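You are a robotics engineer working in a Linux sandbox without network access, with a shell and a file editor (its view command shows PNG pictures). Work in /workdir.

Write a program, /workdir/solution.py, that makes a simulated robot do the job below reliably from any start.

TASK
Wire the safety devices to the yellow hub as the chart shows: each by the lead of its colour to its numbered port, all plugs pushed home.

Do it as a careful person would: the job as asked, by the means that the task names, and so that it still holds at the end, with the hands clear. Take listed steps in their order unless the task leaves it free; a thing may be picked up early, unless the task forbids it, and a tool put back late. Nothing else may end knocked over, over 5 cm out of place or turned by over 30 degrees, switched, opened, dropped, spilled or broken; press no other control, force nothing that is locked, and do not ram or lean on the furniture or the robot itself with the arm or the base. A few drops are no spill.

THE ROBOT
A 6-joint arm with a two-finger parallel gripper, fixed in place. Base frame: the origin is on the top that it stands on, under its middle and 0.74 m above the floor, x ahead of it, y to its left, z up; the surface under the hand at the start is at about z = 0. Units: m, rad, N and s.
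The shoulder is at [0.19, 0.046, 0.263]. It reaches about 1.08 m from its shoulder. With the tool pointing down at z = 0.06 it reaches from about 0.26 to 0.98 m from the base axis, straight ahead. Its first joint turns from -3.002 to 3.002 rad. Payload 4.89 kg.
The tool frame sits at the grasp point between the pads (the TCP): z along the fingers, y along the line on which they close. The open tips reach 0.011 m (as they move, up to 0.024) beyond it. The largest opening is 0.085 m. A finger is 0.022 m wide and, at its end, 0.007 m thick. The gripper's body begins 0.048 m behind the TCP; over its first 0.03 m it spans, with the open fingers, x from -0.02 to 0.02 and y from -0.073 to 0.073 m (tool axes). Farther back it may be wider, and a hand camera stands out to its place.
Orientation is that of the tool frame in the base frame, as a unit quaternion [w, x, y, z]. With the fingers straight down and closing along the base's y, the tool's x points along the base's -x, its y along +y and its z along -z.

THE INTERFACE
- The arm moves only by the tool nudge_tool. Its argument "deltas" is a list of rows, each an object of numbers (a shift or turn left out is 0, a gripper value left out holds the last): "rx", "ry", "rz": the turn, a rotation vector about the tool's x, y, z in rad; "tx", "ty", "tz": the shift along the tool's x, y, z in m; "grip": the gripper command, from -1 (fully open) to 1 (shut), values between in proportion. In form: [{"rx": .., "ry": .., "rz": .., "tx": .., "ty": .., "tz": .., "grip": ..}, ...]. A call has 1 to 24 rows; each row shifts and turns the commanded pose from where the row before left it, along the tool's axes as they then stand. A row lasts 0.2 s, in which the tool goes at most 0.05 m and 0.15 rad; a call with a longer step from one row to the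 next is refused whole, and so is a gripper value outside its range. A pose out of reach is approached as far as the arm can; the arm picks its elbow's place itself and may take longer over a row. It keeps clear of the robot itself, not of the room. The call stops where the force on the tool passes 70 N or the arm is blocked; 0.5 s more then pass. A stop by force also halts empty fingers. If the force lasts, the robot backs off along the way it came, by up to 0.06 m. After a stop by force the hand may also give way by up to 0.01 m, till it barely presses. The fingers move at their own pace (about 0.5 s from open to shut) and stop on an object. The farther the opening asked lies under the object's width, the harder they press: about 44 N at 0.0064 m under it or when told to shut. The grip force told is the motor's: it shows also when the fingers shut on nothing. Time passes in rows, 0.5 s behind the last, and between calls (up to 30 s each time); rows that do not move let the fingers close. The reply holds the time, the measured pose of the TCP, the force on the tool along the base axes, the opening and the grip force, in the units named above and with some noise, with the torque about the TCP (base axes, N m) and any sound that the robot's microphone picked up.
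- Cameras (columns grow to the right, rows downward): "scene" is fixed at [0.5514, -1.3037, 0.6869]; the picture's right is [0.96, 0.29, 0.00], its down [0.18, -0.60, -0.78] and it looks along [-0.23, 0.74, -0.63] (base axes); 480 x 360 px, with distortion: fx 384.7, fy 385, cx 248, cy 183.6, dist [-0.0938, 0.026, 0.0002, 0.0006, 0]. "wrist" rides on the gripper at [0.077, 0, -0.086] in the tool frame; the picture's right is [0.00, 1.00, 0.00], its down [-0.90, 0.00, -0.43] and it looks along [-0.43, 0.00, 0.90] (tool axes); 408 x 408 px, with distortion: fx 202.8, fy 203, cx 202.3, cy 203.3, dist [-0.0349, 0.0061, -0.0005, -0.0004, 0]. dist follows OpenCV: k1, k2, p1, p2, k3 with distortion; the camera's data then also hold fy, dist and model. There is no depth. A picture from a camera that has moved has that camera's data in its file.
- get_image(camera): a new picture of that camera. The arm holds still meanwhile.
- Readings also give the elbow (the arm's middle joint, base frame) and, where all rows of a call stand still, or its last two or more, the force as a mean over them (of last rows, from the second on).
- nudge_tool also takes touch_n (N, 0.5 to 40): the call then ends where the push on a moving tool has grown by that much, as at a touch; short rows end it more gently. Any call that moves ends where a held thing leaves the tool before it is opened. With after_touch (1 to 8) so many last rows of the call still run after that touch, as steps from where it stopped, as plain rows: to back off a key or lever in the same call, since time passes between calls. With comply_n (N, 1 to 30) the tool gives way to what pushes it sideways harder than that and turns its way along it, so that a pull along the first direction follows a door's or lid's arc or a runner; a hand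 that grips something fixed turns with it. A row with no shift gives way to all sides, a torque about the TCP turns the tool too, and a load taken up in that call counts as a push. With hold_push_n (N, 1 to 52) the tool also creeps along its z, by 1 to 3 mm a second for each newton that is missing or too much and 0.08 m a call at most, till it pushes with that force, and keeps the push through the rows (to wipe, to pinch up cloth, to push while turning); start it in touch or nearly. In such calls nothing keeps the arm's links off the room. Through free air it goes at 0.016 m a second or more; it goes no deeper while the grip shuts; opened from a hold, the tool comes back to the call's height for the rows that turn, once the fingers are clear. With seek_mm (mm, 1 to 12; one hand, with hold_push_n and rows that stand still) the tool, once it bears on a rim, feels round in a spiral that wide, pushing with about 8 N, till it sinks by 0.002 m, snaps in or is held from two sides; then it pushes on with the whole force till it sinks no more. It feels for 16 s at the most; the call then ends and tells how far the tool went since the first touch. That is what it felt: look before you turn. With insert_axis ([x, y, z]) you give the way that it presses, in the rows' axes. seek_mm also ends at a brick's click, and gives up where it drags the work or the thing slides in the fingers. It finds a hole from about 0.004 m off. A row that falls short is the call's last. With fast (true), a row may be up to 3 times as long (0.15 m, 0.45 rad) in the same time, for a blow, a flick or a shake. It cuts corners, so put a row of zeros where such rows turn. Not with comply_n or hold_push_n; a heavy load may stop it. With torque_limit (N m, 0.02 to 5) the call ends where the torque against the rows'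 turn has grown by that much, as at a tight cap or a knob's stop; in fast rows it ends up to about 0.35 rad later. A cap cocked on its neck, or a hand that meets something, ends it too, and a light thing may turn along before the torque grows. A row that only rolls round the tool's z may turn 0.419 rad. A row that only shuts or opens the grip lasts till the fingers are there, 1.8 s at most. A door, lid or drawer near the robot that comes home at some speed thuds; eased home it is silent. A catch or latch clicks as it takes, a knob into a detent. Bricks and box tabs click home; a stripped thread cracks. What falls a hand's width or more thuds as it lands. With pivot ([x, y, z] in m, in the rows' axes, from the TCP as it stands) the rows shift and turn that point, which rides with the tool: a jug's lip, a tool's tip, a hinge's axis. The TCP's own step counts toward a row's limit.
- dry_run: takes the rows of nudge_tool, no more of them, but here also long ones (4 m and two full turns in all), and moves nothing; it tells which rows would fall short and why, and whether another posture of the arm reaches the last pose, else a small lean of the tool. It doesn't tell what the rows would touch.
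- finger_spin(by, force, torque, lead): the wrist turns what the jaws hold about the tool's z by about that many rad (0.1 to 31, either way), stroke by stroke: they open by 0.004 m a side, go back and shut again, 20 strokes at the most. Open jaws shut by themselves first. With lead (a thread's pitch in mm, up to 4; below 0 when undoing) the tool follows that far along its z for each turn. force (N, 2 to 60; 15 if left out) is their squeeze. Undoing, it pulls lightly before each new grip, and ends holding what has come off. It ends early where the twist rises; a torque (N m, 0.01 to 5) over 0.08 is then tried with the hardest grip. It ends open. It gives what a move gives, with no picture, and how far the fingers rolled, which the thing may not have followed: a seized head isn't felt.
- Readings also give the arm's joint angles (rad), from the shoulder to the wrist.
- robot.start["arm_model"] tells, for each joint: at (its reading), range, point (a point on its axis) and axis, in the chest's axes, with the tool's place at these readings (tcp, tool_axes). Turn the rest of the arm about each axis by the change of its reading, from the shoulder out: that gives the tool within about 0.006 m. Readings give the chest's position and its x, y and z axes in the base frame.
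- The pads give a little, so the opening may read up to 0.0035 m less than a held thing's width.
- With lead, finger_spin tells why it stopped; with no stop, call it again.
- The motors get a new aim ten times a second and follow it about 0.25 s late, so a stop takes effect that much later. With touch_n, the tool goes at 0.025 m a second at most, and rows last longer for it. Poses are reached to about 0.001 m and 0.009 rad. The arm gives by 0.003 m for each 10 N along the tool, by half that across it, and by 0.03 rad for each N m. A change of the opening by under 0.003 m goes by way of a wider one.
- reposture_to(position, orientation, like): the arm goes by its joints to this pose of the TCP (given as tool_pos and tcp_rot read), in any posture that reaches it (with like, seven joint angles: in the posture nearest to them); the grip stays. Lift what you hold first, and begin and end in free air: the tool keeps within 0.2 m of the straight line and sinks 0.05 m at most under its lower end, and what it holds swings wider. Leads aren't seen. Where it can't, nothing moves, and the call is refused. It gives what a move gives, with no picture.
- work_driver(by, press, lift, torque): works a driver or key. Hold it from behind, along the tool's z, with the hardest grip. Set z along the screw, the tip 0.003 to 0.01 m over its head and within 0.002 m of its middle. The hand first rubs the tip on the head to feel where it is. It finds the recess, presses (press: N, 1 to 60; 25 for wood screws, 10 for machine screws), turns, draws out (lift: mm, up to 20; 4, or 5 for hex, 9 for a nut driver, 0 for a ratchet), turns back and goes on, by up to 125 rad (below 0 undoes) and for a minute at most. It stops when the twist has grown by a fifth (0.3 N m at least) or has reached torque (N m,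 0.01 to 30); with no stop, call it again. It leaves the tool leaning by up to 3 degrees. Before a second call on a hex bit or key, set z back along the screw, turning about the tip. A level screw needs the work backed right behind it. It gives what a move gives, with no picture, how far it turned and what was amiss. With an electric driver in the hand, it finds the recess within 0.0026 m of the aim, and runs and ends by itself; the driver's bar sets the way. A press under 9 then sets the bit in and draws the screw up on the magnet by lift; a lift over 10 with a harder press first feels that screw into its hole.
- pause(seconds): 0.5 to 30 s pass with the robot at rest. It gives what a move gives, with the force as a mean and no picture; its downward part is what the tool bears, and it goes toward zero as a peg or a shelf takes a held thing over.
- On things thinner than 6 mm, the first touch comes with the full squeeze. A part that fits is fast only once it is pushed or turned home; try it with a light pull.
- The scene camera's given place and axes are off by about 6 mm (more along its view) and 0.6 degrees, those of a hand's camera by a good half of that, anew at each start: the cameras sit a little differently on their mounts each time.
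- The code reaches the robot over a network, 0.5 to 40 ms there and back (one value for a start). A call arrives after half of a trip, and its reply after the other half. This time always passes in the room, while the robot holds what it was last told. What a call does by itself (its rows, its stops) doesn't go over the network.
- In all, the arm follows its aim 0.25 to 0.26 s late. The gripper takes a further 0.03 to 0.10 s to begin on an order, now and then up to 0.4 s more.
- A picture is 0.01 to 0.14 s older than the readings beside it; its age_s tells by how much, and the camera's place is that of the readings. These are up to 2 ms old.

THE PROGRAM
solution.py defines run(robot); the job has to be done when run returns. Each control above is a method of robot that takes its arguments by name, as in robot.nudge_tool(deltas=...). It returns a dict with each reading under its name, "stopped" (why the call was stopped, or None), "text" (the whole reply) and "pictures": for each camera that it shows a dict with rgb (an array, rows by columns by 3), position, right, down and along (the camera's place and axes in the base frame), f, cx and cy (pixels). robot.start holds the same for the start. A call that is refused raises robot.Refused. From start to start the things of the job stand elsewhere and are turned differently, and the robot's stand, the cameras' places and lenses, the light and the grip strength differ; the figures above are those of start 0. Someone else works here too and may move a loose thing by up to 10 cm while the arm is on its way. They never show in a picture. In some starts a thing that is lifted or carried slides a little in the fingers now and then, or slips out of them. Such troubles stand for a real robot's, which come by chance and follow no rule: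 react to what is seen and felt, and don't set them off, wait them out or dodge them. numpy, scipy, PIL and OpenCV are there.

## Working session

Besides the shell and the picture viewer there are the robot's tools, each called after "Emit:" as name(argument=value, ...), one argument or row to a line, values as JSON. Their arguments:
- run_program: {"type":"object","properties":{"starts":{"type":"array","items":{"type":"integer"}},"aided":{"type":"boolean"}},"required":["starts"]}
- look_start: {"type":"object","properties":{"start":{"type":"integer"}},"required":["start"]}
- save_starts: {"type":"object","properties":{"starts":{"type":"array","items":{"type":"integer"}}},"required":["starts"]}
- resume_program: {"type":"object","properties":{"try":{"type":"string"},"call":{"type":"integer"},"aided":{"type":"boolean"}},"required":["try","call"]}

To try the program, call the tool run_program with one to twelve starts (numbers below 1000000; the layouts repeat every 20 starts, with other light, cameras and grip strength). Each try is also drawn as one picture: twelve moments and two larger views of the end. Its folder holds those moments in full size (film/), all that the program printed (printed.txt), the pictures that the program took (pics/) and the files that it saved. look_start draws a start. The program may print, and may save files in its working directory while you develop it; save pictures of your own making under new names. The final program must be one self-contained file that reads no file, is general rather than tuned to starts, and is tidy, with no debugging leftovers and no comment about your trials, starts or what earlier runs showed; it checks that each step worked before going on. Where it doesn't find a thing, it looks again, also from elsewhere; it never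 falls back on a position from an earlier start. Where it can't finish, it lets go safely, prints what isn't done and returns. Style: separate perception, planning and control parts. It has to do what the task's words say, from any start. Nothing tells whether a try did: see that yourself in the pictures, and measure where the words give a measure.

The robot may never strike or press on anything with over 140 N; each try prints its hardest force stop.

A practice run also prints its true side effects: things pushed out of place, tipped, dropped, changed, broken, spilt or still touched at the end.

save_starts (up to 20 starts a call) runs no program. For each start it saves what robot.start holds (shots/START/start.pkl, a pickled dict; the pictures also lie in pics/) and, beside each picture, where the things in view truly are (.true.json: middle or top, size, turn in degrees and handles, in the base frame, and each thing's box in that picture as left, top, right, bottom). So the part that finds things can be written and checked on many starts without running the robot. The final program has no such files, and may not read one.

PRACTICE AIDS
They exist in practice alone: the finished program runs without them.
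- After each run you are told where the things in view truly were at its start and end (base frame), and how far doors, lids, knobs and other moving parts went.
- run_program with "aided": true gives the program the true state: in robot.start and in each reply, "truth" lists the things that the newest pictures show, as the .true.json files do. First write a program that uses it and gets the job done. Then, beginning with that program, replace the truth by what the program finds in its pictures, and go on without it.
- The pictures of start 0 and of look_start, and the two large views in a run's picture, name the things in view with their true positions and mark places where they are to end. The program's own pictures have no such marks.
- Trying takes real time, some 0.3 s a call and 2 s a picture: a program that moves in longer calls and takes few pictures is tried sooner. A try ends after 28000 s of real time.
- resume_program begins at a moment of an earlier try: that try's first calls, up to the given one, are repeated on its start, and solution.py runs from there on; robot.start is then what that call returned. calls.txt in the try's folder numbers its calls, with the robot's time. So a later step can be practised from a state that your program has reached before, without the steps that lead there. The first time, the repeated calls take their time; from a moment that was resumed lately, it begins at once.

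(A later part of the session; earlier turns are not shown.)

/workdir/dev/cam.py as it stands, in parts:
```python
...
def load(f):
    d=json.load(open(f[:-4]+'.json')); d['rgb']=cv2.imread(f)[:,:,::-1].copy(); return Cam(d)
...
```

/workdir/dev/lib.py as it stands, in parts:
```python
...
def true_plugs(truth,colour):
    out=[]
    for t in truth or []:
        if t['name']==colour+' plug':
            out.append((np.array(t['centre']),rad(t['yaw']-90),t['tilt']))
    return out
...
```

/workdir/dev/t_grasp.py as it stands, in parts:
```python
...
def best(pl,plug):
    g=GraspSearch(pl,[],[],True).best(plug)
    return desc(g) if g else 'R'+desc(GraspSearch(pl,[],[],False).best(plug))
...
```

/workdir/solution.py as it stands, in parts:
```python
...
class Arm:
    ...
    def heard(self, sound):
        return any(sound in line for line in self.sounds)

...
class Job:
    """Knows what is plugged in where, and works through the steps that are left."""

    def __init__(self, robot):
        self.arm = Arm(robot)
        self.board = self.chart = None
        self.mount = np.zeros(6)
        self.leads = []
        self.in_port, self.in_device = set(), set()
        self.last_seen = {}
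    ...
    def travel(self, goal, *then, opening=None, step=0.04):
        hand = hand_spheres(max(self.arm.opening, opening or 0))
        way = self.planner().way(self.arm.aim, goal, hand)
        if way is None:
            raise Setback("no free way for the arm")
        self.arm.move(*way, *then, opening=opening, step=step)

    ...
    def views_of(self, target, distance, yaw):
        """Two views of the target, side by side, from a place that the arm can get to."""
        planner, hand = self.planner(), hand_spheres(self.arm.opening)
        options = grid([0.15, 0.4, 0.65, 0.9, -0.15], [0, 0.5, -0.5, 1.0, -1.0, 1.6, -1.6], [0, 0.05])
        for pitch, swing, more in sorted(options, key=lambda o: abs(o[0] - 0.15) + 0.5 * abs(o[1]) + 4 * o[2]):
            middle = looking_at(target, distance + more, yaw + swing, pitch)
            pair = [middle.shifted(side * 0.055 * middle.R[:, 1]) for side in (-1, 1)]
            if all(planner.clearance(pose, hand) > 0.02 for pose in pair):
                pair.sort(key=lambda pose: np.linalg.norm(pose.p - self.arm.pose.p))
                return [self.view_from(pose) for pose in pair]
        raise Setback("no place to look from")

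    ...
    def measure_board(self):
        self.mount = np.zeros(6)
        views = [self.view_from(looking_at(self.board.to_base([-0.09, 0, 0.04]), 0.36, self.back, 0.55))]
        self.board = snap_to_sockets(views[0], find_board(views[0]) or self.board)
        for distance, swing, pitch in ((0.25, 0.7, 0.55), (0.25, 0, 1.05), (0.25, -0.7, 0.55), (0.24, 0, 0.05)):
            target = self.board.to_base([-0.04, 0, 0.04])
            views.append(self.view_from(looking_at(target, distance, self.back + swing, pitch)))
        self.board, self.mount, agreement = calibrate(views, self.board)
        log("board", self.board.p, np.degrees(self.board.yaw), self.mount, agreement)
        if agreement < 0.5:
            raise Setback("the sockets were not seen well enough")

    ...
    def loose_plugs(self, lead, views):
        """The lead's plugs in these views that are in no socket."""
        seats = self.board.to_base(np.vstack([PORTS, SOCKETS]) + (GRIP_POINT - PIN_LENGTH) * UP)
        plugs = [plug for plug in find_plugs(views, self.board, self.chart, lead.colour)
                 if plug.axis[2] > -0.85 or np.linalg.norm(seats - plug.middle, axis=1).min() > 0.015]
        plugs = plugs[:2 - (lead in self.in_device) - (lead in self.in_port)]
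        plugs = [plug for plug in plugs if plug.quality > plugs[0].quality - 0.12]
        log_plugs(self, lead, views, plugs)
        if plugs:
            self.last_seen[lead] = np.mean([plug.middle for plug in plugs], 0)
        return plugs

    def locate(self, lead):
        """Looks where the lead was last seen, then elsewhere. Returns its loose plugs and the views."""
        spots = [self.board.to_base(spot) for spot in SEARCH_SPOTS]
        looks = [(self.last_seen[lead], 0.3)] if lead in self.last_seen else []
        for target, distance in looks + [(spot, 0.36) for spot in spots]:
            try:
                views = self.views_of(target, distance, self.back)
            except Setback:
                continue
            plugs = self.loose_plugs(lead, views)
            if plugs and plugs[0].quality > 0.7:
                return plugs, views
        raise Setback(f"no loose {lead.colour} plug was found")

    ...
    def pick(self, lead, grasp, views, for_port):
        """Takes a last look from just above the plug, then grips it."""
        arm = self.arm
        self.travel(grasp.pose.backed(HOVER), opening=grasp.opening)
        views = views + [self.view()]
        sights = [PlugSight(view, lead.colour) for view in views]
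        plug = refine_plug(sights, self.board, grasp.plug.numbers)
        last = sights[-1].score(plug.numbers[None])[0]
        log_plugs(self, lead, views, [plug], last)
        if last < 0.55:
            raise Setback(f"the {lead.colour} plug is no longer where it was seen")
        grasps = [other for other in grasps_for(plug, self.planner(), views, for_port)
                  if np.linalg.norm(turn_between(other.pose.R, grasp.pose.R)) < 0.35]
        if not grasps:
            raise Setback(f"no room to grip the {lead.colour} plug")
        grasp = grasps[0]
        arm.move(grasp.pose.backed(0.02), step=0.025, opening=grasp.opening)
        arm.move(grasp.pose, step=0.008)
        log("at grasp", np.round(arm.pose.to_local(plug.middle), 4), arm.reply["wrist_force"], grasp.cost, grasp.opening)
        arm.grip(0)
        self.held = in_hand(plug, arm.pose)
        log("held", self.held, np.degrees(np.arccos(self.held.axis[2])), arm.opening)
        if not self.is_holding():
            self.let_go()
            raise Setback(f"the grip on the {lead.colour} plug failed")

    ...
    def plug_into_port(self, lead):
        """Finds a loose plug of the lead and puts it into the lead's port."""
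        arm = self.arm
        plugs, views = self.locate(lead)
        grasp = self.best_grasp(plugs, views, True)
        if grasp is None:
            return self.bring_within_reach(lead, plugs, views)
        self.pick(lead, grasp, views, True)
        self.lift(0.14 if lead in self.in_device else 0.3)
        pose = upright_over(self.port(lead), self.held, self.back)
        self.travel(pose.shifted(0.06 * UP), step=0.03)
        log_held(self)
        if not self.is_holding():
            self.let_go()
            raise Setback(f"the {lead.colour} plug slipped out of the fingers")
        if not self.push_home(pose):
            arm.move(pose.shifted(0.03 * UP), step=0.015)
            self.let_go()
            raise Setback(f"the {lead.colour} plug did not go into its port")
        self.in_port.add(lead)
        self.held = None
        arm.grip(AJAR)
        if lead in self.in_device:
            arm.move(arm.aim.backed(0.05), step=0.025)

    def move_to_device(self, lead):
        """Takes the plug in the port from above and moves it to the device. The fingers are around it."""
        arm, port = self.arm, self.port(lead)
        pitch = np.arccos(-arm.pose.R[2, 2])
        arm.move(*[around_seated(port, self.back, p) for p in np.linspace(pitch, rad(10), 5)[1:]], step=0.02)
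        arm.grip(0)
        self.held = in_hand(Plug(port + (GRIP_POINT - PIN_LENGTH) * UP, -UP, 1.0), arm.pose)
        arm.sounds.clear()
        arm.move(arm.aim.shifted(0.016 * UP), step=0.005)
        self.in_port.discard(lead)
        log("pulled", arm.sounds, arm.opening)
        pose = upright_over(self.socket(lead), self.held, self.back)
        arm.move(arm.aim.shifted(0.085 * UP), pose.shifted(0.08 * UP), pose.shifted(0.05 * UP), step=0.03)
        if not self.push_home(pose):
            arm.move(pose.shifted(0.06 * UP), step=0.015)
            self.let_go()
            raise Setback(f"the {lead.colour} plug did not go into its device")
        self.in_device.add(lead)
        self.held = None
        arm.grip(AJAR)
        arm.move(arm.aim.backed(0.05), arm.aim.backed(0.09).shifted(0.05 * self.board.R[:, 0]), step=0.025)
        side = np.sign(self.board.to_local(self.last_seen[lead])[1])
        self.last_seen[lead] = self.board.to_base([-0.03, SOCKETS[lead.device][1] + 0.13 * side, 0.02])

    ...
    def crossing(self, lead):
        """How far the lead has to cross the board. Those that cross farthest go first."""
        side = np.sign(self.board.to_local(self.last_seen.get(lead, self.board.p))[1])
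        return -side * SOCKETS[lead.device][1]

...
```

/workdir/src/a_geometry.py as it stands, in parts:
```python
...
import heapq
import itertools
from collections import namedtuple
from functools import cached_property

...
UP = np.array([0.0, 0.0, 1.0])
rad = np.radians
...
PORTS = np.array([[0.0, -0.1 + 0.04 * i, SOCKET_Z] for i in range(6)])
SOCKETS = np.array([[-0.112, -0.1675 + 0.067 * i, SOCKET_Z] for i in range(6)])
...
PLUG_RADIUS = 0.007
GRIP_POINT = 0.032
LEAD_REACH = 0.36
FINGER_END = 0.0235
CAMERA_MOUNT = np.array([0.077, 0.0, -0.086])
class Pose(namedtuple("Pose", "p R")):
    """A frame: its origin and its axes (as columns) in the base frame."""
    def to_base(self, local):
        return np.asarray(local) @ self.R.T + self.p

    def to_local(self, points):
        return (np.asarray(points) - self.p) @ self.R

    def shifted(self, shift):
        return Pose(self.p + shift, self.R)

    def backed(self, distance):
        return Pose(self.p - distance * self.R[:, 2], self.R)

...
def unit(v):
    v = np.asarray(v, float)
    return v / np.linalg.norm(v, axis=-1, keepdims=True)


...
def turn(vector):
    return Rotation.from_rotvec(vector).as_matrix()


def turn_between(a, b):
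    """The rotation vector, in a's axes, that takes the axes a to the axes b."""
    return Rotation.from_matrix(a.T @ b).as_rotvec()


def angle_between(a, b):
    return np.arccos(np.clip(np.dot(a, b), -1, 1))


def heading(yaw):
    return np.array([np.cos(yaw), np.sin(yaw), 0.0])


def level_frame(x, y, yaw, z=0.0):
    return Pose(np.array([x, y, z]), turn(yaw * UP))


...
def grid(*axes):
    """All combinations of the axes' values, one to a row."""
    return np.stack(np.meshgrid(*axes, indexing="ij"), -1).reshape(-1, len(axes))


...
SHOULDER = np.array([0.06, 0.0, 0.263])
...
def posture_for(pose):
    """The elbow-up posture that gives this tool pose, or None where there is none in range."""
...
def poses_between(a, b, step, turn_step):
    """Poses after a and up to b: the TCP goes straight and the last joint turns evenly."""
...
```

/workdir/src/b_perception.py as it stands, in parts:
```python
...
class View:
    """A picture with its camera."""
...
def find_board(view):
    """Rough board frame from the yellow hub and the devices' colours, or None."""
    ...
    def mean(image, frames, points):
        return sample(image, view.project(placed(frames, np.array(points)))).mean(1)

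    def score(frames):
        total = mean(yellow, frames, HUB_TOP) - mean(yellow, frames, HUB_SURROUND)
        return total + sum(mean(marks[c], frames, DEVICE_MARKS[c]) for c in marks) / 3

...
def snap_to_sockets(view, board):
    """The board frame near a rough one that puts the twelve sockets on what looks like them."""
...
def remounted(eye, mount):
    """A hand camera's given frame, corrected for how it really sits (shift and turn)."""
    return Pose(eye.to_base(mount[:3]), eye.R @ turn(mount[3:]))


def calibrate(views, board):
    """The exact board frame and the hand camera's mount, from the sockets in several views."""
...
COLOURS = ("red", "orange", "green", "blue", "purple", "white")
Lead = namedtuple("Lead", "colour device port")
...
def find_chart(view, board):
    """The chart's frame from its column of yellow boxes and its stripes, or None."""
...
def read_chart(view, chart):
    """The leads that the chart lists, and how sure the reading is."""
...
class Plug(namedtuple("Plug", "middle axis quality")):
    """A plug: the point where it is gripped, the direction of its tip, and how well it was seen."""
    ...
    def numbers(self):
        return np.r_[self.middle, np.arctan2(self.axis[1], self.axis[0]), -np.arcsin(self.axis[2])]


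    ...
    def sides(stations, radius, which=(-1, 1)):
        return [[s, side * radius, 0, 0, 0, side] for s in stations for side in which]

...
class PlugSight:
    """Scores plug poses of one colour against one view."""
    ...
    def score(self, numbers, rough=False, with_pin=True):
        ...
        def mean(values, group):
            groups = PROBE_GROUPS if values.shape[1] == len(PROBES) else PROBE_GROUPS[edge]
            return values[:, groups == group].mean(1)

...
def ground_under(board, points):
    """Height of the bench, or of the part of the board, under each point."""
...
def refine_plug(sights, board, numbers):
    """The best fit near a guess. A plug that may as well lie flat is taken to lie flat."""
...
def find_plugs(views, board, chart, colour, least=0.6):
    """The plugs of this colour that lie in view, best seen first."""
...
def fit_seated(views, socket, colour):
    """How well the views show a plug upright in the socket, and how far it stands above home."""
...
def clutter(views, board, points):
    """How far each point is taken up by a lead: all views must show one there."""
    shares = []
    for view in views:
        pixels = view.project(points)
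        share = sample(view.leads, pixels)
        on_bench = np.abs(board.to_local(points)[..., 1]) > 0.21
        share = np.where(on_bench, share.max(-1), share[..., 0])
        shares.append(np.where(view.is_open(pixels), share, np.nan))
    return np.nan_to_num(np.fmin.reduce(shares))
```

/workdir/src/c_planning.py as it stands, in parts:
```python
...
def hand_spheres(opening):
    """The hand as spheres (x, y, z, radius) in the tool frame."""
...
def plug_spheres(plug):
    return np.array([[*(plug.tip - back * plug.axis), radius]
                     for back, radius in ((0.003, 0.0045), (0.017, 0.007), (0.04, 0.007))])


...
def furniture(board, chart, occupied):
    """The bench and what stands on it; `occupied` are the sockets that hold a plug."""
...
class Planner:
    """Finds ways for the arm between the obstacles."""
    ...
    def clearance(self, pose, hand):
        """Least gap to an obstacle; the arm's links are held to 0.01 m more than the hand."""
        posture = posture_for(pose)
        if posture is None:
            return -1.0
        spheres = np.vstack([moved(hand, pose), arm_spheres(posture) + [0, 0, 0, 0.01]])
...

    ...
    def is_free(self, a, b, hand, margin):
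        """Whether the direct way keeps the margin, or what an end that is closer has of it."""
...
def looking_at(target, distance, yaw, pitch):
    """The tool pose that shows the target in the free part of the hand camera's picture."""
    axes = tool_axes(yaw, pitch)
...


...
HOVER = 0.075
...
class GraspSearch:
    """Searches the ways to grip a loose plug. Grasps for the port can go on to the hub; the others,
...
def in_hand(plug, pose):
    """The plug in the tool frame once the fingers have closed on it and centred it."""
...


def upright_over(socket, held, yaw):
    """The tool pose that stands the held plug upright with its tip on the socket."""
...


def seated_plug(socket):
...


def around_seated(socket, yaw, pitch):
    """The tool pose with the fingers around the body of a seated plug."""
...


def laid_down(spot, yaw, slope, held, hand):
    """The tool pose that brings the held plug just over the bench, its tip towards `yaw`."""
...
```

```bash
cd /workdir && cat > src/d_control.py <<'EOF'

# ======================================================================================
# Control
# ======================================================================================


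class Setback(Exception):
    """A step did not work out; the job looks again and goes on."""


class Arm:
    """Moves the tool by absolute poses and keeps the latest readings and the sounds heard."""

    def __init__(self, robot):
        self.robot = robot
        self.sounds = Counter()
        self.camera_offsets = []
        self.note(robot.start)

    def note(self, reply, commanded=None):
        """Takes in a reply. The aim that the next rows start from is only known to the robot, so
        it is estimated from what was commanded and what is measured."""
        w, x, y, z = reply["tcp_rot"]
        self.pose = Pose(np.array(reply["tool_pos"]), Rotation.from_quat([x, y, z, w]).as_matrix())
        self.opening, self.force, self.reply = reply["opening"], np.array(reply["wrist_force"]), reply
        for line in reply["text"].splitlines():
            if line.startswith("heard"):
                self.sounds.update(re.findall("[a-z]+", line))
        self.aim = self.pose
        if commanded is not None and not reply["stopped"]:
            self.aim = Pose((self.pose.p + commanded.p) / 2,
                            commanded.R @ turn(turn_between(commanded.R, self.pose.R) / 2))
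        return reply

    def nudge(self, rows, commanded=None, **options):
        try:
            reply = self.note(self.robot.nudge_tool(deltas=rows, **options), commanded)
        except self.robot.Refused as refusal:
            raise Setback(f"a move was refused: {refusal}")
        if "left the tool" in (reply["stopped"] or ""):
            raise Setback("the plug slipped out of the fingers")
        return reply

    def send(self, poses, opening=None, **options):
        """One call through the poses, which are a row apart."""
        rows, previous = [], self.aim
        for pose in poses:
            step = np.r_[previous.to_local(pose.p), turn_between(previous.R, pose.R)]
            rows.append(dict(zip(("tx", "ty", "tz", "rx", "ry", "rz"), map(float, step))))
            previous = pose
        if opening is not None:
            rows[0]["grip"] = float(np.clip(1 - 2 * opening / 0.085, -1, 1))
        return self.nudge(rows, previous, **options)

    def move(self, *goals, step=0.04, opening=None, **options):
        """Goes through the goals. Returns False where a touch ended the move."""
        poses, previous = [], self.aim
        for goal in goals:
            poses += poses_between(previous, goal, step, min(0.13, 0.04 + 3 * step))
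            previous = goal
        poses.append(previous)
        for chunk in np.array_split(np.arange(len(poses)), -(-len(poses) // 24)):
            if chunk[0]:
                self.aim = poses[chunk[0] - 1]
            reply = self.send([poses[i] for i in chunk], opening, **options)
            opening = None
            if reply["stopped"]:
                if "touch_n" in options:
                    return False
                raise Setback(f"the arm was {reply['stopped']}")
            wanted = poses[chunk[-1]]
            if (np.linalg.norm(self.pose.p - wanted.p) > 0.015
                    or np.linalg.norm(turn_between(self.pose.R, wanted.R)) > 0.08):
                self.aim = self.pose
                raise Setback("the arm fell short of its goal")
        return True

    def creep(self, goal, step=0.004):
        """A short, slow move that ends at a touch. Returns whether it got through untouched."""
        self.aim = self.pose
        return self.move(goal, step=step, touch_n=4) and np.linalg.norm(self.force) < 3.5

    def grip(self, opening):
        self.send([self.aim], opening)

    def press_down(self, force, seek_mm=None):
        """Pushes straight down; with `seek_mm` it first feels for the socket. Tells if it snapped in."""
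        snaps = self.sounds["snap"]
        options = {"seek_mm": seek_mm} if seek_mm else {}
        self.nudge([{"tx": 0.0}] * (3 if seek_mm else 8), hold_push_n=force,
                   insert_axis=(self.pose.R.T @ -UP).tolist(), **options)
        return self.sounds["snap"] > snaps

    def picture(self, camera="wrist"):
        """A new view. The hand camera's place is tied to the tool's reading, which moves go by."""
        view = View(self.robot.get_image(camera=camera)["pictures"][camera])
        if camera == "wrist":
            self.camera_offsets.append(self.pose.to_base(CAMERA_MOUNT) - view.eye.p)
            view.eye = view.eye.shifted(np.median(self.camera_offsets, 0))
        return view
EOF
cat > src/e_job.py <<'EOF'

# ======================================================================================
# The job
# ======================================================================================

AJAR = 0.024
CARRY_HEIGHT = 0.13
# Where loose plugs are looked for, and where they may be put down, in the board frame.
SEARCH_SPOTS = ([-0.03, 0, 0.02], [0.01, -0.3, 0], [0.01, 0.34, 0], [-0.16, -0.42, 0], [0.02, 0.5, 0],
                [-0.2, 0.22, 0], [-0.22, -0.18, 0], [0.05, -0.5, 0])
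RESTING_SPOTS = np.vstack([grid((-0.02, 0.04, 0.1), (-0.36, -0.31, -0.26, 0.26, 0.31, 0.36), [0]),
                           grid([0.105], np.linspace(-0.2, 0.2, 9), [0])])


class Job:
    """Knows what is plugged in where, and works through the steps that are left."""

    def __init__(self, robot):
        self.arm = Arm(robot)
        self.board = self.chart = None
        self.mount = np.zeros(6)
        self.leads = []
        self.in_port, self.in_device = set(), set()
        self.last_seen = {}
        self.failed_grasps = []
        self.explained_pops = 0
        self.held = None

    # ---- Moving and looking

    @property
    def back(self):
        return self.board.yaw + np.pi

    def port(self, lead):
        return self.board.to_base(PORTS[lead.port])

    def socket(self, lead):
        return self.board.to_base(SOCKETS[lead.device])

    def anchor(self, lead):
        """Where the cable leaves the lead's device, if it is plugged in there."""
        return self.socket(lead) + 0.045 * UP if lead in self.in_device else None

    def planner(self, without=None):
        """A planner that knows the seated plugs, but for those of the lead `without`."""
        occupied = [PORTS[lead.port] for lead in self.in_port - {without}]
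        occupied += [SOCKETS[lead.device] for lead in self.in_device - {without}]
        return Planner(self.board, furniture(self.board, self.chart, occupied))

    def hand(self, opening=0.0):
        hand = hand_spheres(max(self.arm.opening, opening))
        return hand if self.held is None else np.vstack([hand, plug_spheres(self.held)])

    def travel(self, goal, *then, opening=None, anchor=None):
        way = self.planner().way(self.arm.aim, goal, self.hand(opening or 0), anchor)
        if way is None:
            raise Setback("no free way for the arm")
        self.arm.move(*way, *then, opening=opening, step=0.04 if self.held is None else 0.03)

    def view(self):
        view = self.arm.picture()
        view.eye = remounted(view.eye, self.mount)
        return view

    def view_from(self, pose):
        self.travel(pose)
        return self.view()

    def views_from(self, poses):
        return [self.view_from(pose) for pose in sorted(poses, key=lambda pose: np.linalg.norm(pose.p - self.arm.pose.p))]

    def views_of(self, target, distance):
        """Two views of the target, side by side, from a place that the arm can get to."""
        planner, hand = self.planner(), self.hand()
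        options = grid([0.15, 0.4, 0.65, 0.9, -0.15], [0, 0.5, -0.5, 1.0, -1.0, 1.6, -1.6], [0, 0.05])
        for pitch, swing, more in sorted(options, key=lambda o: abs(o[0] - 0.15) + 0.5 * abs(o[1]) + 4 * o[2]):
            middle = looking_at(target, distance + more, self.back + swing, pitch)
            pair = [middle.shifted(side * 0.055 * middle.R[:, 1]) for side in (-1, 1)]
            if all(planner.clearance(pose, hand) > 0.02 for pose in pair):
                return self.views_from(pair)
        raise Setback("no place to look from")

    # ---- Getting to know the bench

    def survey(self):
        arm = self.arm
        arm.move(arm.pose.shifted(max(0, 0.36 - arm.pose.p[2]) * UP), opening=AJAR)
        self.board = find_board(arm.picture("scene"))
        self.measure_board()
        self.read_leads()
        for spot in SEARCH_SPOTS[1:3]:
            views = self.views_of(self.board.to_base(spot), 0.4)
            for lead in self.leads:
                plugs = [] if lead in self.last_seen else self.loose_plugs(lead, views)
                if plugs and plugs[0].quality > 0.77:
                    self.last_seen[lead] = np.mean([plug.middle for plug in plugs], 0)

    def measure_board(self):
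        self.mount = np.zeros(6)
        views = [self.view_from(looking_at(self.board.to_base([-0.09, 0, 0.04]), 0.36, self.back, 0.55))]
        self.board = snap_to_sockets(views[0], find_board(views[0]) or self.board)
        for distance, swing, pitch in ((0.25, 0.7, 0.55), (0.25, 0, 1.05), (0.25, -0.7, 0.55), (0.24, 0, 0.05)):
            target = self.board.to_base([-0.04, 0, 0.04])
            views.append(self.view_from(looking_at(target, distance, self.back + swing, pitch)))
        self.board, self.mount, agreement = calibrate(views, self.board)
        log("board", self.board.p, np.degrees(self.board.yaw), self.mount, agreement)
        if agreement < 0.5:
            raise Setback("the sockets were not seen well enough")

    def read_leads(self):
        view = self.view_from(looking_at(self.board.to_base([-0.3, 0, 0.11]), 0.38, self.back, 0.95))
        self.chart = find_chart(view, self.board)
        self.leads, margin = read_chart(view, self.chart)
        log("chart", self.board.to_local(self.chart.p), margin, [tuple(lead) for lead in self.leads])

    # ---- Finding a plug

    def loose_plugs(self, lead, views):
        """The lead's plugs in these views that are in no socket."""
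        seats = [seated_plug(self.socket(lead)).middle] * (lead in self.in_device)
        plugs = [plug for plug in find_plugs(views, self.board, self.chart, lead.colour)
                 if all(np.linalg.norm(seat - plug.middle) > 0.02 for seat in seats)]
        plugs = [plug for plug in plugs[:2 - len(seats)] if plug.quality > plugs[0].quality - 0.12]
        log_plugs(self, lead, views, plugs)
        return plugs

    def locate(self, lead):
        """Looks where the lead was last seen, then elsewhere. Returns its loose plugs and the views."""
        last, anchor = self.last_seen.get(lead), self.anchor(lead)
        spots = [spot for spot in self.board.to_base(SEARCH_SPOTS)
                 if anchor is None or np.linalg.norm(spot - anchor) < LEAD_REACH + 0.1]
        looks = [(spot, 0.36) for spot in spots]
        if last is not None:
            looks = [(last, 0.3)] + sorted(looks, key=lambda look: np.linalg.norm(look[0] - last))
        sightings = []
        for target, distance in looks:
            try:
                views = self.views_of(target, distance)
            except Setback:
                continue
            plugs = self.loose_plugs(lead, views)
            if plugs:
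                sightings.append((plugs[0].quality, plugs, views))
                if plugs[0].quality > 0.77:
                    break
        quality, plugs, views = max(sightings, key=lambda sighting: sighting[0], default=(0, [], []))
        if quality < 0.68:
            return [], views
        self.last_seen[lead] = plugs[0].middle
        return plugs, views

    def choose_grasp(self, plugs, views):
        """The best grasp and whether it serves for the port. The plug nearer to the hub is preferred."""
        options = []
        for for_port, detour in ((True, 0.0), (False, 2.0)):
            if all(cost > detour + 0.5 for cost, _, _ in options):
                search = GraspSearch(self.planner(), views, self.failed_grasps, for_port)
                options += [(grasp.cost + detour + 8 * (np.linalg.norm(grasp.plug.middle - self.board.p)
                                                        - min(np.linalg.norm(plug.middle - self.board.p) for plug in plugs)),
                             grasp, for_port) for grasp in map(search.best, plugs) if grasp]
        return min(options, key=lambda option: option[0], default=(0, None, False))[1:]

    def inspect(self, lead, grasp):
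        """Looks at the plug closely from both sides. Returns it as now seen, and the views."""
        planner, hand, poses = self.planner(), self.hand(), []
        for side in (-1, 1):
            for sideways, back in ((0.1, 0.11), (0.07, 0.11), (0.07, 0.15), (0.04, 0.11), (0, 0.11), (0, HOVER)):
                pose = grasp.pose.backed(back).shifted(side * sideways * grasp.pose.R[:, 1])
                if planner.clearance(pose, hand) > 0.02 and pose.p[2] > 0.09:
                    poses.append(pose)
                    break
        views = self.views_from(poses or [grasp.pose.backed(HOVER)])
        plug = refine_plug([PlugSight(view, lead.colour) for view in views], self.board, grasp.plug.numbers)
        log_plugs(self, lead, views, [plug])
        if plug.quality < 0.62:
            raise Setback(f"the {lead.colour} plug is not where it seemed to be")
        return plug, views

    # ---- Picking up and putting down

    def pick(self, lead, grasp, views):
        """Takes a last look from just above the plug, then grips it."""
        arm = self.arm
        self.travel(grasp.pose.backed(HOVER), opening=grasp.opening)
        self.failed_grasps.append(grasp.pose)
        sights = [PlugSight(view, lead.colour) for view in views + [self.view()]]
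        plug = refine_plug(sights, self.board, grasp.plug.numbers)
        last = sights[-1].score(plug.numbers[None])[0]
        log_plugs(self, lead, [sight.view for sight in sights], [plug], last)
        if last < 0.55 or np.linalg.norm(plug.middle - grasp.plug.middle) > 0.005:
            raise Setback(f"the {lead.colour} plug is no longer where it was seen")
        pose = grasp.pose.shifted((plug.middle - grasp.plug.middle) * [1, 1, 0])
        arm.move(pose.backed(0.014), step=0.02)
        if not arm.creep(pose):
            log("touched", arm.pose.to_local(pose.p), arm.force)
            arm.move(arm.pose.backed(0.0012), step=0.004)
        log_grasp(self, grasp, pose)
        if arm.pose.to_local(pose.p)[2] > grasp.margin - 0.0005:
            raise Setback(f"the fingers did not get around the {lead.colour} plug")
        arm.grip(0)
        on_cable = np.linalg.norm(arm.pose.to_base([0, 0, FINGER_END]) - plug.tip) > 0.05
        if not (0.002 if on_cable else 0.0115) < arm.opening < 0.0165:
            raise Setback(f"the grip on the {lead.colour} plug failed")
        self.held = in_hand(plug, arm.pose)
        self.failed_grasps.pop()
        self.lift()

    def lift(self):
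        """Takes the hand up, as near to the carrying height as the arm gets."""
        planner, hand, start = self.planner(), self.hand(), self.arm.aim.backed(0.03)
        radius = np.hypot(*(start.p - SHOULDER)[:2])
        inward = unit((start.p - SHOULDER) * [1, 1, 0]) * np.sign(0.6 - radius)
        for part, shift in itertools.product((1, 0.6, 0.3), (0, 0.04, 0.08)):
            top = start.shifted(part * max(CARRY_HEIGHT - start.p[2], 0) * UP + shift * inward)
            if planner.clearance(top, hand) > 0.01 and planner.is_free(start, top, hand, 0.01):
                return self.arm.move(start, top, step=0.025)
        return self.arm.move(start, step=0.02)

    def let_go(self):
        self.held = None
        self.arm.grip(max(AJAR, self.arm.opening))
        self.lift()

    def resting_pose(self, lead, views):
        """A tool pose that lays the held plug where it can be gripped well for the port."""
        planner, hand, anchor = self.planner(), self.hand(), self.anchor(lead)
        search = GraspSearch(planner, [], [], True)
        here, axis = self.arm.pose.to_base(self.held.middle), self.arm.pose.R @ self.held.axis
        options = []
        for spot, swing in itertools.product(self.board.to_base(RESTING_SPOTS), rad(np.arange(-90, 91, 30))):
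            lying = Plug(spot + PLUG_RADIUS * UP, heading(self.board.yaw + swing), 1.0)
            if anchor is None or 0.15 < np.linalg.norm(spot - anchor) < LEAD_REACH - 0.07:
                room = level_frame(*spot[:2], self.board.yaw + swing).to_base(
                    grid(np.linspace(-0.03, 0.03, 5), np.linspace(-0.025, 0.025, 9), [0.004]))
                away = axis if anchor is None else unit(spot - anchor)
                options.append((np.linalg.norm(spot - here) + 0.08 * angle_between(lying.axis, away)
                                + 0.6 * clutter(views, self.board, room).mean(), lying))
        for _, lying in sorted(options, key=lambda option: option[0])[:60]:
            grasp = search.best(lying)
            for slope in (0, 0.4, 0.8, 1.2) if grasp and grasp.cost < 0.7 else ():
                pose = laid_down(lying.middle - PLUG_RADIUS * UP, lying.numbers[3], slope, self.held, hand)
                if min(planner.clearance(pose.shifted(height * UP), hand_spheres(0.03)) for height in (0.002, 0.06)) > 0:
                    return pose
        raise Setback(f"no place to put the {lead.colour} plug down")

    def put_down(self, lead, views=()):
        pose = self.resting_pose(lead, views)
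        self.travel(pose.shifted(0.06 * UP), pose.shifted(0.015 * UP), anchor=self.anchor(lead))
        self.arm.creep(pose)
        self.last_seen[lead] = self.arm.pose.to_base(self.held.middle)
        log("put down", self.board.to_local(self.last_seen[lead]))
        self.let_go()

    # ---- Plugging in and pulling out

    def is_holding(self):
        return 0.0115 < self.arm.opening < 0.0165

    def push_home(self, socket, yaw):
        """Inserts the held plug, which is over the socket. Returns whether it snapped in."""
        arm = self.arm
        pose = upright_over(socket, self.held, yaw)
        for seek in (4, 8):
            arm.move(pose.shifted(0.012 * UP), step=0.015)
            if not self.is_holding():
                raise Setback("the plug is no longer between the fingers")
            log_held(self)
            snapped = arm.press_down(28, seek)
            log_push(self, pose, snapped)
            sunk = pose.p[2] - arm.pose.p[2]
            if not snapped and sunk > 0.005 and self.is_holding():
                snapped = self.press_again(socket, yaw)
            if snapped:
                return True
            arm.move(arm.aim.shifted(0.018 * UP), step=0.006)
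        return False

    def press_again(self, socket, yaw):
        """Takes a fresh grip on a plug that stands partly in the socket and pushes it home."""
        arm = self.arm
        pitch = np.arccos(-arm.pose.R[2, 2])
        arm.grip(0.02)
        arm.creep(around_seated(socket, yaw, pitch).shifted(0.003 * UP))
        arm.grip(0)
        self.held = in_hand(seated_plug(socket + 0.003 * UP), arm.pose)
        if not self.is_holding():
            raise Setback("the plug fell over at the socket")
        before = arm.pose
        snapped = arm.press_down(35, 1)
        log_push(self, before, snapped)
        return snapped

    def pull_out(self, socket):
        """Draws the seated plug that the fingers are around."""
        arm = self.arm
        arm.grip(0)
        if not self.is_holding():
            raise Setback("the seated plug was not gripped")
        self.held = in_hand(seated_plug(socket), arm.pose)
        self.explained_pops += 1
        arm.move(arm.aim.shifted(0.016 * UP), step=0.005)
        log("pulled", arm.opening)
        if arm.sounds["pop"] < self.explained_pops:
            self.explained_pops -= 1
            self.held = None
            raise Setback("the seated plug did not come out")

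    def come_around(self, lead, socket, pitch):
        """Brings the open fingers around a seated plug of the lead, along their length."""
        pose = around_seated(socket, self.back, pitch)
        self.travel(pose.backed(HOVER), opening=AJAR)
        self.arm.move(pose.backed(0.03), step=0.02)
        if not self.arm.creep(pose, step=0.005):
            raise Setback(f"the fingers did not get around the seated {lead.colour} plug")

    def plug_into_port(self, lead):
        """Puts the held plug into the lead's port; the fingers stay around it."""
        pose = upright_over(self.port(lead), self.held, self.back)
        self.travel(pose.shifted(0.06 * self.board.R[:, 0] + 0.05 * UP), pose.shifted(0.025 * UP), anchor=self.anchor(lead))
        self.last_seen[lead] = self.port(lead)
        if not self.push_home(self.port(lead), self.back):
            raise Setback(f"the {lead.colour} plug did not go into its port")
        self.in_port.add(lead)
        self.held = None
        self.arm.grip(AJAR)

    def plug_into_device(self, lead):
        """Takes the plug, which is held from above, to the lead's device and inserts it."""
        arm = self.arm
        pose = upright_over(self.socket(lead), self.held, self.back)
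        above = pose.shifted(0.08 * UP)
        arm.move(arm.aim.shifted(max(0, above.p[2] - arm.aim.p[2]) * UP), above, step=0.03)
        if not self.push_home(self.socket(lead), self.back):
            raise Setback(f"the {lead.colour} plug did not go into its device")
        self.in_device.add(lead)
        self.held = None
        arm.grip(AJAR)
        arm.move(arm.aim.backed(0.06), arm.aim.backed(0.11).shifted(0.03 * self.board.R[:, 0]), step=0.025)

    def move_to_device(self, lead):
        """Takes a grip from above on the plug in the port and moves it to the device."""
        arm, port = self.arm, self.port(lead)
        pitch = np.arccos(-arm.pose.R[2, 2])
        if np.linalg.norm(around_seated(port, self.back, pitch).p - arm.pose.p) > 0.02:
            pitch = rad(70)
            self.come_around(lead, port, pitch)
        arm.move(*[around_seated(port, self.back, p) for p in np.linspace(pitch, rad(10), 5)[1:]], step=0.02)
        self.pull_out(port)
        self.in_port.discard(lead)
        self.plug_into_device(lead)

    def lay_out_again(self, lead):
        """Lifts the lead by its device plug, so that its other end comes down in front of the hub."""
        log("lay out again")
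        arm, socket = self.arm, self.socket(lead)
        self.come_around(lead, socket, rad(10))
        self.pull_out(socket)
        self.in_device.discard(lead)
        along = SOCKETS[lead.device][1] + 0.14 * np.sign(PORTS[lead.port][1] - SOCKETS[lead.device][1])
        spot = self.board.to_base([0.09, along, 0])
        arm.move(arm.aim.shifted(0.1 * UP), step=0.03)
        self.travel(Pose(spot + 0.44 * UP, arm.aim.R), Pose(spot + 0.3 * UP, arm.aim.R))
        self.last_seen[lead] = spot
        self.plug_into_device(lead)

    # ---- Checking

    def check_seats(self):
        """Looks whether the plugs that were put in are still there, and pushes home those that rose."""
        self.explained_pops = self.arm.sounds["pop"]
        target = self.board.to_base([-0.05, 0, 0.06])
        views = self.views_from([looking_at(target, 0.25, self.back + swing, pitch)
                                 for swing, pitch in ((-0.45, 0.95), (0, 1.1), (0.45, 0.95))])
        for seated, place, pitch in ((self.in_port, self.port, rad(70)), (self.in_device, self.socket, rad(10))):
            for lead in list(seated):
                quality, height = fit_seated(views, place(lead), lead.colour)
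                log("seat", lead.colour, place.__name__, round(quality, 2), round(height * 1000, 1))
                if quality < 0.55:
                    seated.discard(lead)
                    self.last_seen[lead] = place(lead)

    # ---- The whole

    def is_wired(self, lead):
        return lead in self.in_port and lead in self.in_device

    def crossing(self, lead):
        """How far the lead has to cross the board. Those that cross farthest go first."""
        side = np.sign(self.board.to_local(self.last_seen.get(lead, self.board.p))[1])
        return -side * SOCKETS[lead.device][1]

    def advance(self, lead):
        """Does the next step of a lead."""
        if lead in self.in_port:
            return self.move_to_device(lead)
        plugs, views = self.locate(lead)
        grasp, for_port = self.choose_grasp(plugs, views)
        if grasp is not None:
            plug, close_views = self.inspect(lead, grasp)
            views = views + close_views
            grasp, for_port = self.choose_grasp([plug], views)
        if grasp is None:
            if lead not in self.in_device:
                raise Setback(f"no {lead.colour} plug was found that can be gripped")
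            return self.lay_out_again(lead)
        side = np.sign(self.board.to_local(grasp.plug.middle)[1])
        self.pick(lead, grasp, close_views)
        if not for_port:
            return self.put_down(lead, views)
        self.plug_into_port(lead)
        if lead in self.in_device:
            self.arm.move(self.arm.aim.backed(0.06), step=0.025)
        else:
            self.last_seen[lead] = self.board.to_base([0, SOCKETS[lead.device][1] + 0.22 * side, 0.01])

    def recover(self, lead):
        """Frees the hand after a setback, putting down what it holds."""
        if self.held is not None and self.arm.opening < 0.002:
            self.last_seen[lead] = self.arm.pose.p * [1, 1, 0]
        elif self.held is not None:
            try:
                self.lift()
                return self.put_down(lead)
            except Setback as setback:
                log("SETBACK2", setback)
        try:
            self.let_go()
        except Setback as setback:
            log("SETBACK3", setback)

    def wire(self, lead):
        for _ in range(9):
            if self.is_wired(lead):
                break
            try:
                log("==", lead.colour, lead in self.in_port, lead in self.in_device)
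                self.advance(lead)
                if self.arm.sounds["pop"] > self.explained_pops and self.is_wired(lead):
                    self.check_seats()
            except Setback as setback:
                log("SETBACK", setback)
                self.recover(lead)

    def work(self):
        self.survey()
        order = sorted(self.leads, key=self.crossing, reverse=True)
        for _ in range(2):
            for lead in order:
                self.wire(lead)
            self.check_seats()
            if all(map(self.is_wired, order)):
                break
        print("done", len(self.in_port), len(self.in_device))


def run(robot):
    Job(robot).work()
EOF
python3 - <<'EOF'
p='/workdir/src/a_geometry.py'; s=open(p).read()
s=s.replace('import itertools\nfrom collections import namedtuple','import itertools\nimport re\nfrom collections import Counter, namedtuple')
open(p,'w').write(s)
p='/workdir/src/b_perception.py'; s=open(p).read()
s=s.replace('''    shares = []
    for view in views:''','''    shares = [np.full(points.shape[:-1], np.nan)]
    for view in views:''')
open(p,'w').write(s)
EOF
cat > dev/tail_log.py <<'EOF'

import pickle as _pk
np.set_printoptions(precision=4,suppress=True,linewidth=250,legacy='1.25')
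_f=open('log.txt','a'); _S={'n':0,'truth':None,'arm':None,'calls':0,'pic':None}
def log(*a):
    arm=_S['arm']
    print('%6.1f p%d'%(arm.reply['time'] if arm else 0,_S['n']),*a,file=_f,flush=True)
_init=Arm.__init__
class _Rb:
    def __init__(self,r): self.r=r; self.start=r.start; self.Refused=r.Refused
    def nudge_tool(self,**k): return self.r.nudge_tool(**k)
    def get_image(self,camera):
        o=self.r.get_image(camera=camera); _S['n']+=1; _S['truth']=o.get('truth'); _S['pic']=o['pictures'][camera]; return o
def _init2(self,robot): _init(self,_Rb(robot))
Arm.__init__=_init2
_pic=Arm.picture
def _picture(self,camera='wrist'):
    v=_pic(self,camera); v.n=_S['n']; pic=dict(_S['pic']); pic['position']=v.eye.p
    _pk.dump(dict(pic=pic,truth=_S['truth'],tool=tuple(self.pose),time=self.reply['time'],opening=self.opening),open('v%03d.pkl'%_S['n'],'wb'))
    return v
Arm.picture=_picture
_note=Arm.note
def _note2(self,reply,commanded=None):
    _S['arm']=self
    r=_note(self,reply,commanded)
    h=[l for l in reply['text'].splitlines() if l.startswith('heard') and l!='heard: snap']
    st=reply['stopped'] or ''
    if h or (st and 'sank' not in st) or np.linalg.norm(reply['wrist_force'])>6 and not st: log('   *',*h,st[:80],reply['wrist_force'])
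    return r
Arm.note=_note2
def _tp(colour):
    return [t for t in _S['truth'] or [] if t['name']==colour+' plug']
def log_plugs(job,lead,views,plugs,last=None):
    _pk.dump((tuple(job.board),tuple(job.chart),job.mount),open('cal.pk','wb'))
    s=''
    for p in plugs:
        c=p.tip-0.0275*p.axis; T=[t for t in _tp(lead.colour) if np.linalg.norm(t['centre']-c)<0.02]
        s+=' | %d %d %d y%.0f s%.0f q%.2f'%(*job.board.to_local(p.middle)*1000,np.degrees((p.numbers[3]-job.board.yaw+np.pi)%(2*np.pi)-np.pi),np.degrees(p.numbers[4]),p.quality)
        for t in T[:1]: s+=' (e %.1f %.1f %.1f s%d)'%(*(c-t['centre'])*1000,90-t['tilt'])
    if not plugs and _tp(lead.colour): s+=' truth '+str([(job.board.to_local(t['centre']).round(3),t['tilt']) for t in _tp(lead.colour)])
    log('see' if len(views)<3 else 'hov',lead.colour,s,'' if last is None else 'last %.2f'%last)
def log_grasp(job,g,pose):
    a=g.plug.axis@g.pose.R
    log('grasp %.1f s%.0f%s r%.0f m%.1f w%.0f'%(g.cost,np.degrees(np.arccos(a[2])),'f' if a[0]>0 else '',np.degrees(np.arcsin(g.pose.R[2,1])),g.margin*1000,g.opening*1000),'off',(job.arm.pose.to_local(pose.p)*1000).round(1),job.arm.force)
def log_held(job):
    v=job.view(); a=job.arm; h=job.held; c=a.pose.to_base(h.tip-0.0275*h.axis)
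    T=[t for t in _S['truth'] or [] if 'plug' in t['name'] and np.linalg.norm(t['centre']-c)<0.015]
    _S['held']=[((job.board.R.T@(t['centre']-c)*1000).round(1),t['tilt']) for t in T]
    _pk.dump(tuple(h),open('held%03d.pk'%v.n,'wb'))
def log_push(job,pose,snapped):
    a=job.arm
    log('pushed','OK' if snapped else 'NO',(job.board.R.T@(a.pose.p-pose.p)*1000).round(1),*[x for t in _S.get('held',[]) for x in t],a.opening,'' if snapped else [l for l in a.reply['text'].splitlines() if 'first touch' in l])
    _S['held']=[]
EOF
cat dev/fake.py | head -60
```

```text
import pickle,numpy as np,sys
from scipy.spatial.transform import Rotation as Rot
class Fake:
    class Refused(Exception): pass
    def __init__(s,n):
        s.start=pickle.load(open(f'/workdir/shots/{n}/start.pkl','rb')); s.p=np.array(s.start['tool_pos']); w,x,y,z=s.start['tcp_rot']; s.R=Rot.from_quat([x,y,z,w]).as_matrix(); s.t=0; s.op=0.085
    def nudge_tool(s,deltas,**k):
        assert len(deltas)<=24
        for r in deltas:
            t=np.array([r.get(k,0) for k in('tx','ty','tz')]); w=np.array([r.get(k,0) for k in('rx','ry','rz')])
            assert np.linalg.norm(t)<=0.05 and np.linalg.norm(w)<=0.15
            s.p=s.p+s.R@t; s.R=s.R@Rot.from_rotvec(w).as_matrix(); s.t+=0.2
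        s.t+=0.5; x,y,z,w=Rot.from_matrix(s.R).as_quat()
        return dict(tool_pos=s.p,tcp_rot=[w,x,y,z],opening=s.op,text='',stopped=None,time=round(s.t,1))
    def get_image(s,camera): return dict(pictures={camera:s.start['pictures']['scene']})
```

```bash
cd /workdir && cat > dev/t_logic.py <<'EOF'
exec(open('/workdir/dev/lib.py').read())
import traceback
L=[(Pose(*b),Pose(*c),T) for b,c,T in pickle.load(open('/workdir/dev/layouts.pkl','rb'))]
LEADS=[Lead('red',0,1),Lead('green',1,3),Lead('blue',2,0),Lead('orange',3,5),Lead('white',4,2),Lead('purple',5,4)]
LOG=[]
def log(*a): LOG.append(' '.join(map(str,a)))
log_plugs=log_grasp=log_held=log_push=lambda *a,**k:None
class World:
    class Refused(Exception): pass
    def __init__(s,n,seed,slip):
        s.b,s.c,T=L[n]; s.rng=np.random.default_rng(seed); s.slip=slip
        s.start=pickle.load(open(f'/workdir/shots/{n}/start.pkl','rb')); s.p=np.array(s.start['tool_pos']); w,x,y,z=s.start['tcp_rot']; s.R=Rotation.from_quat([x,y,z,w]).as_matrix(); s.t=0; s.op=0.085
        s.plugs=[]; s.held=None; s.pics=0
        for col in COLOURS:
            P=true_plugs(T,col)
            while len(P)<2: P.append((s.b.to_base([0.04,0.3+0.042*len(P),0.007]),s.b.yaw,90))
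            for p,y,_ in P[:2]: s.plugs.append(dict(col=col,m=p-0.0045*heading(y),a=heading(y),seat=False))
    def drag(s,A):
        B=[p for p in s.plugs if p['col']==A['col'] and p is not A][0]
        d=(B['m']-A['m'])*[1,1,0]
        if not B['seat'] and np.linalg.norm(d)>0.3: s.drop(B,A['m']*[1,1,0]+0.3*unit(d),unit(d))
    def drop(s,P,at,a):
        a=unit(a*[1,1,0]+s.rng.normal(0,0.2,3)*[1,1,0]); P['a']=a
        P['m']=at*[1,1,0]+UP*(ground_under(s.b,at+np.linspace(-0.02,0.03,6)[:,None]*a).max()+0.007)
    def nudge_tool(s,deltas,**k):
        assert len(deltas)<=24; text=''; stopped=None
        if 'hold_push_n' in k:
            P=s.held; S=s.b.to_base(np.vstack([PORTS,SOCKETS])); tip=P['m']+GRIP_POINT*P['a']; so=S[np.argmin(np.linalg.norm(S-tip,axis=1))]
            assert np.linalg.norm((so-tip)[:2])<0.004,(so,tip)
            r=s.rng.random(); d=so-tip-UP*(0.012 if r>0.1 else 0.008 if r>0.05 else 0)*1; s.p=s.p+d; P['m']=P['m']+d; s.t+=5
            if r>0.1: P['seat']=True; text='heard: snap'
            deltas=[]; stopped='it sank'
        for r in deltas:
            t=np.array([r.get(k,0) for k in('tx','ty','tz')]); w=np.array([r.get(k,0) for k in('rx','ry','rz')])
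            if np.linalg.norm(t)>0.05 or np.linalg.norm(w)>0.15: raise AssertionError('long row')
            s.p=s.p+s.R@t; s.R=s.R@Rotation.from_rotvec(w).as_matrix(); s.t+=0.2; pose=Pose(s.p,s.R)
            if posture_for(pose) is None: log('UNREACHABLE',s.b.to_local(s.p))
            if s.held is not None:
                P=s.held; m=pose.to_base(s.h.middle)
                if P['seat'] and m[2]>0.066: P['seat']=False; text='heard: pop'
                P['m'],P['a']=m,s.R@s.h.axis; s.drag(P)
                if m[2]>0.1 and s.rng.random()<s.slip:
                    s.drop(P,m,P['a']); s.held=None; s.op=0.0; stopped='stopped in row 1: the held thing left the tool'; break
            if 'grip' in r:
                s.op=(1-r['grip'])/2*0.085
                if s.op>0.016 and s.held is not None:
                    P=s.held; s.held=None
                    if not P['seat'] and not(P['a'][2]<-0.95 and P['m'][2]<0.07): s.drop(P,P['m'],P['a'])
                if s.op<0.01:
                    c=pose.to_base([0,0,0.017]); P=min(s.plugs,key=lambda p:np.linalg.norm(p['m']-c))
                    if np.linalg.norm(P['m']-c)<0.045: s.held=P; s.h=in_hand(Plug(P['m'],P['a'],1),pose); s.op=0.014
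        s.t+=0.5; x,y,z,w=Rotation.from_matrix(s.R).as_quat()
        return dict(tool_pos=s.p,tcp_rot=[w,x,y,z],opening=s.op,text=text,stopped=stopped,time=round(s.t,1),wrist_force=[0,0,0])
class V:
    def __init__(s,pose): s.eye=Pose(pose.to_base(CAMERA_MOUNT),pose.R)
    def sees(s,p):
        l=s.eye.to_local(p); return l[2]>0 and abs(l[1])<l[2] and -1.8*l[2]<l[0]<0.3*l[2]
def _picture(self,camera='wrist'): W.pics+=1; return V(self.pose)
Arm.picture=_picture
find_board=lambda v:W.b
snap_to_sockets=lambda v,b:b
calibrate=lambda vs,b:(b,np.zeros(6),1.0)
find_chart=lambda v,b:W.c
read_chart=lambda v,c:(LEADS,0.2)
clutter=lambda views,board,points: np.zeros(points.shape[:-1])
def find_plugs(views,b,c,col,**k): return [Plug(p['m'],p['a'],0.88) for p in W.plugs if p['col']==col and not p['seat'] and views[0].sees(p['m'])]
class PlugSight:
    def __init__(s,v,c): s.view=v; s.colour=c
    def score(s,n): return [0.85]
def refine_plug(sights,b,n):
    p=min((p for p in W.plugs if p['col']==sights[0].colour),key=lambda p:np.linalg.norm(p['m']-n[:3])); return Plug(p['m'],p['a'],0.88)
def fit_seated(views,so,col): return (0.8,0) if any(p['seat'] and p['col']==col and np.linalg.norm(p['m']-so)<0.025 for p in W.plugs) else (0.2,0)
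import io,contextlib,collections
for n in eval(sys.argv[1]):
    W=World(n,n+int(sys.argv[3]) if len(sys.argv)>3 else n,float(sys.argv[2])); LOG.clear(); t=time.time(); out=io.StringIO()
    try:
        with contextlib.redirect_stdout(out): run(W)
    except Exception: traceback.print_exc(limit=-3)
    ev=collections.Counter(l[:70] for l in LOG if l.startswith(('SET','UNR','put','lay')) and not l.startswith('UNR'))
    print(n,sum(p['seat'] for p in W.plugs),'sim %.0f real %.0f pics %d unreach %d'%(W.t,time.time()-t,W.pics,sum(l.startswith('UNR') for l in LOG)),dict(ev),out.getvalue().strip()[:100],flush=True)
EOF
(python3 dev/t_logic.py "range(0,20,2)" 0 > tmp/l0.txt 2>&1 & python3 dev/t_logic.py "range(1,20,2)" 0 > tmp/l1.txt 2>&1; wait); cut -c1-420 tmp/l0.txt tmp/l1.txt
```

```text
0 12 sim 491 real 6 pics 74 unreach 0 {} done 6 6
2 12 sim 546 real 34 pics 89 unreach 0 {'put down [0.105 0.05  0.01 ]': 1, 'put down [0.1  0.36 0.01]': 1, 'put down [0.04 0.31 0.01]': 1} done 6 6
4 12 sim 501 real 8 pics 74 unreach 0 {} done 6 6
6 12 sim 527 real 20 pics 84 unreach 0 {'put down [0.105 0.05  0.01 ]': 1, 'put down [0.04 0.36 0.01]': 1} done 6 6
8 12 sim 510 real 11 pics 79 unreach 0 {'put down [0.04 0.36 0.01]': 1} done 6 6
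10 12 sim 1318 real 34 pics 274 unreach 0 {'put down [ 0.105 -0.05   0.01 ]': 1, 'lay out again': 16} done 5 6
12 12 sim 473 real 9 pics 74 unreach 0 {} done 6 6
14 12 sim 534 real 26 pics 84 unreach 0 {'put down [0.04 0.26 0.01]': 1, 'put down [0.1  0.36 0.01]': 1} done 6 6
16 12 sim 484 real 10 pics 74 unreach 0 {} done 6 6
18 10 sim 804 real 34 pics 165 unreach 0 {'put down [0.105 0.05  0.01 ]': 1, 'SETBACK no free way for the arm': 18, 'put down [-0.02 -0.31  0.01]': 18, 'put down [0.04 0.36 0.01]': 1} done 5 5
1 12 sim 502 real 11 pics 74 unreach 0 {} done 6 6
3 12 sim 517 real 8 pics 74 unreach 0 {} done 6 6
5 12 sim 1301 real 14 pics 269 unreach 0 {'lay out again': 16} done 5 6
7 12 sim 1298 real 13 pics 269 unreach 0 {'lay out again': 16} done 5 6
9 12 sim 495 real 6 pics 74 unreach 0 {} done 6 6
11 12 sim 1275 real 19 pics 269 unreach 0 {'lay out again': 16} done 5 6
13 12 sim 491 real 25 pics 79 unreach 0 {'put down [ 0.105 -0.05   0.01 ]': 1} done 6 6
15 10 sim 1577 real 34 pics 349 unreach 2 {'SETBACK no free way for the arm': 18, 'put down [-0.02 -0.31  0.01]': 14, 'put down [ 0.04 -0.31  0.01]': 2, 'put down [-0.02 -0.36  0.01]': 2, 'lay out again': 16} done 4 5
17 12 sim 485 real 9 pics 74 unreach 0 {} done 6 6
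19 10 sim 769 real 27 pics 157 unreach 0 {'SETBACK no free way for the arm': 18, 'put down [-0.02 -0.31  0.01]': 18} done 5 5
```

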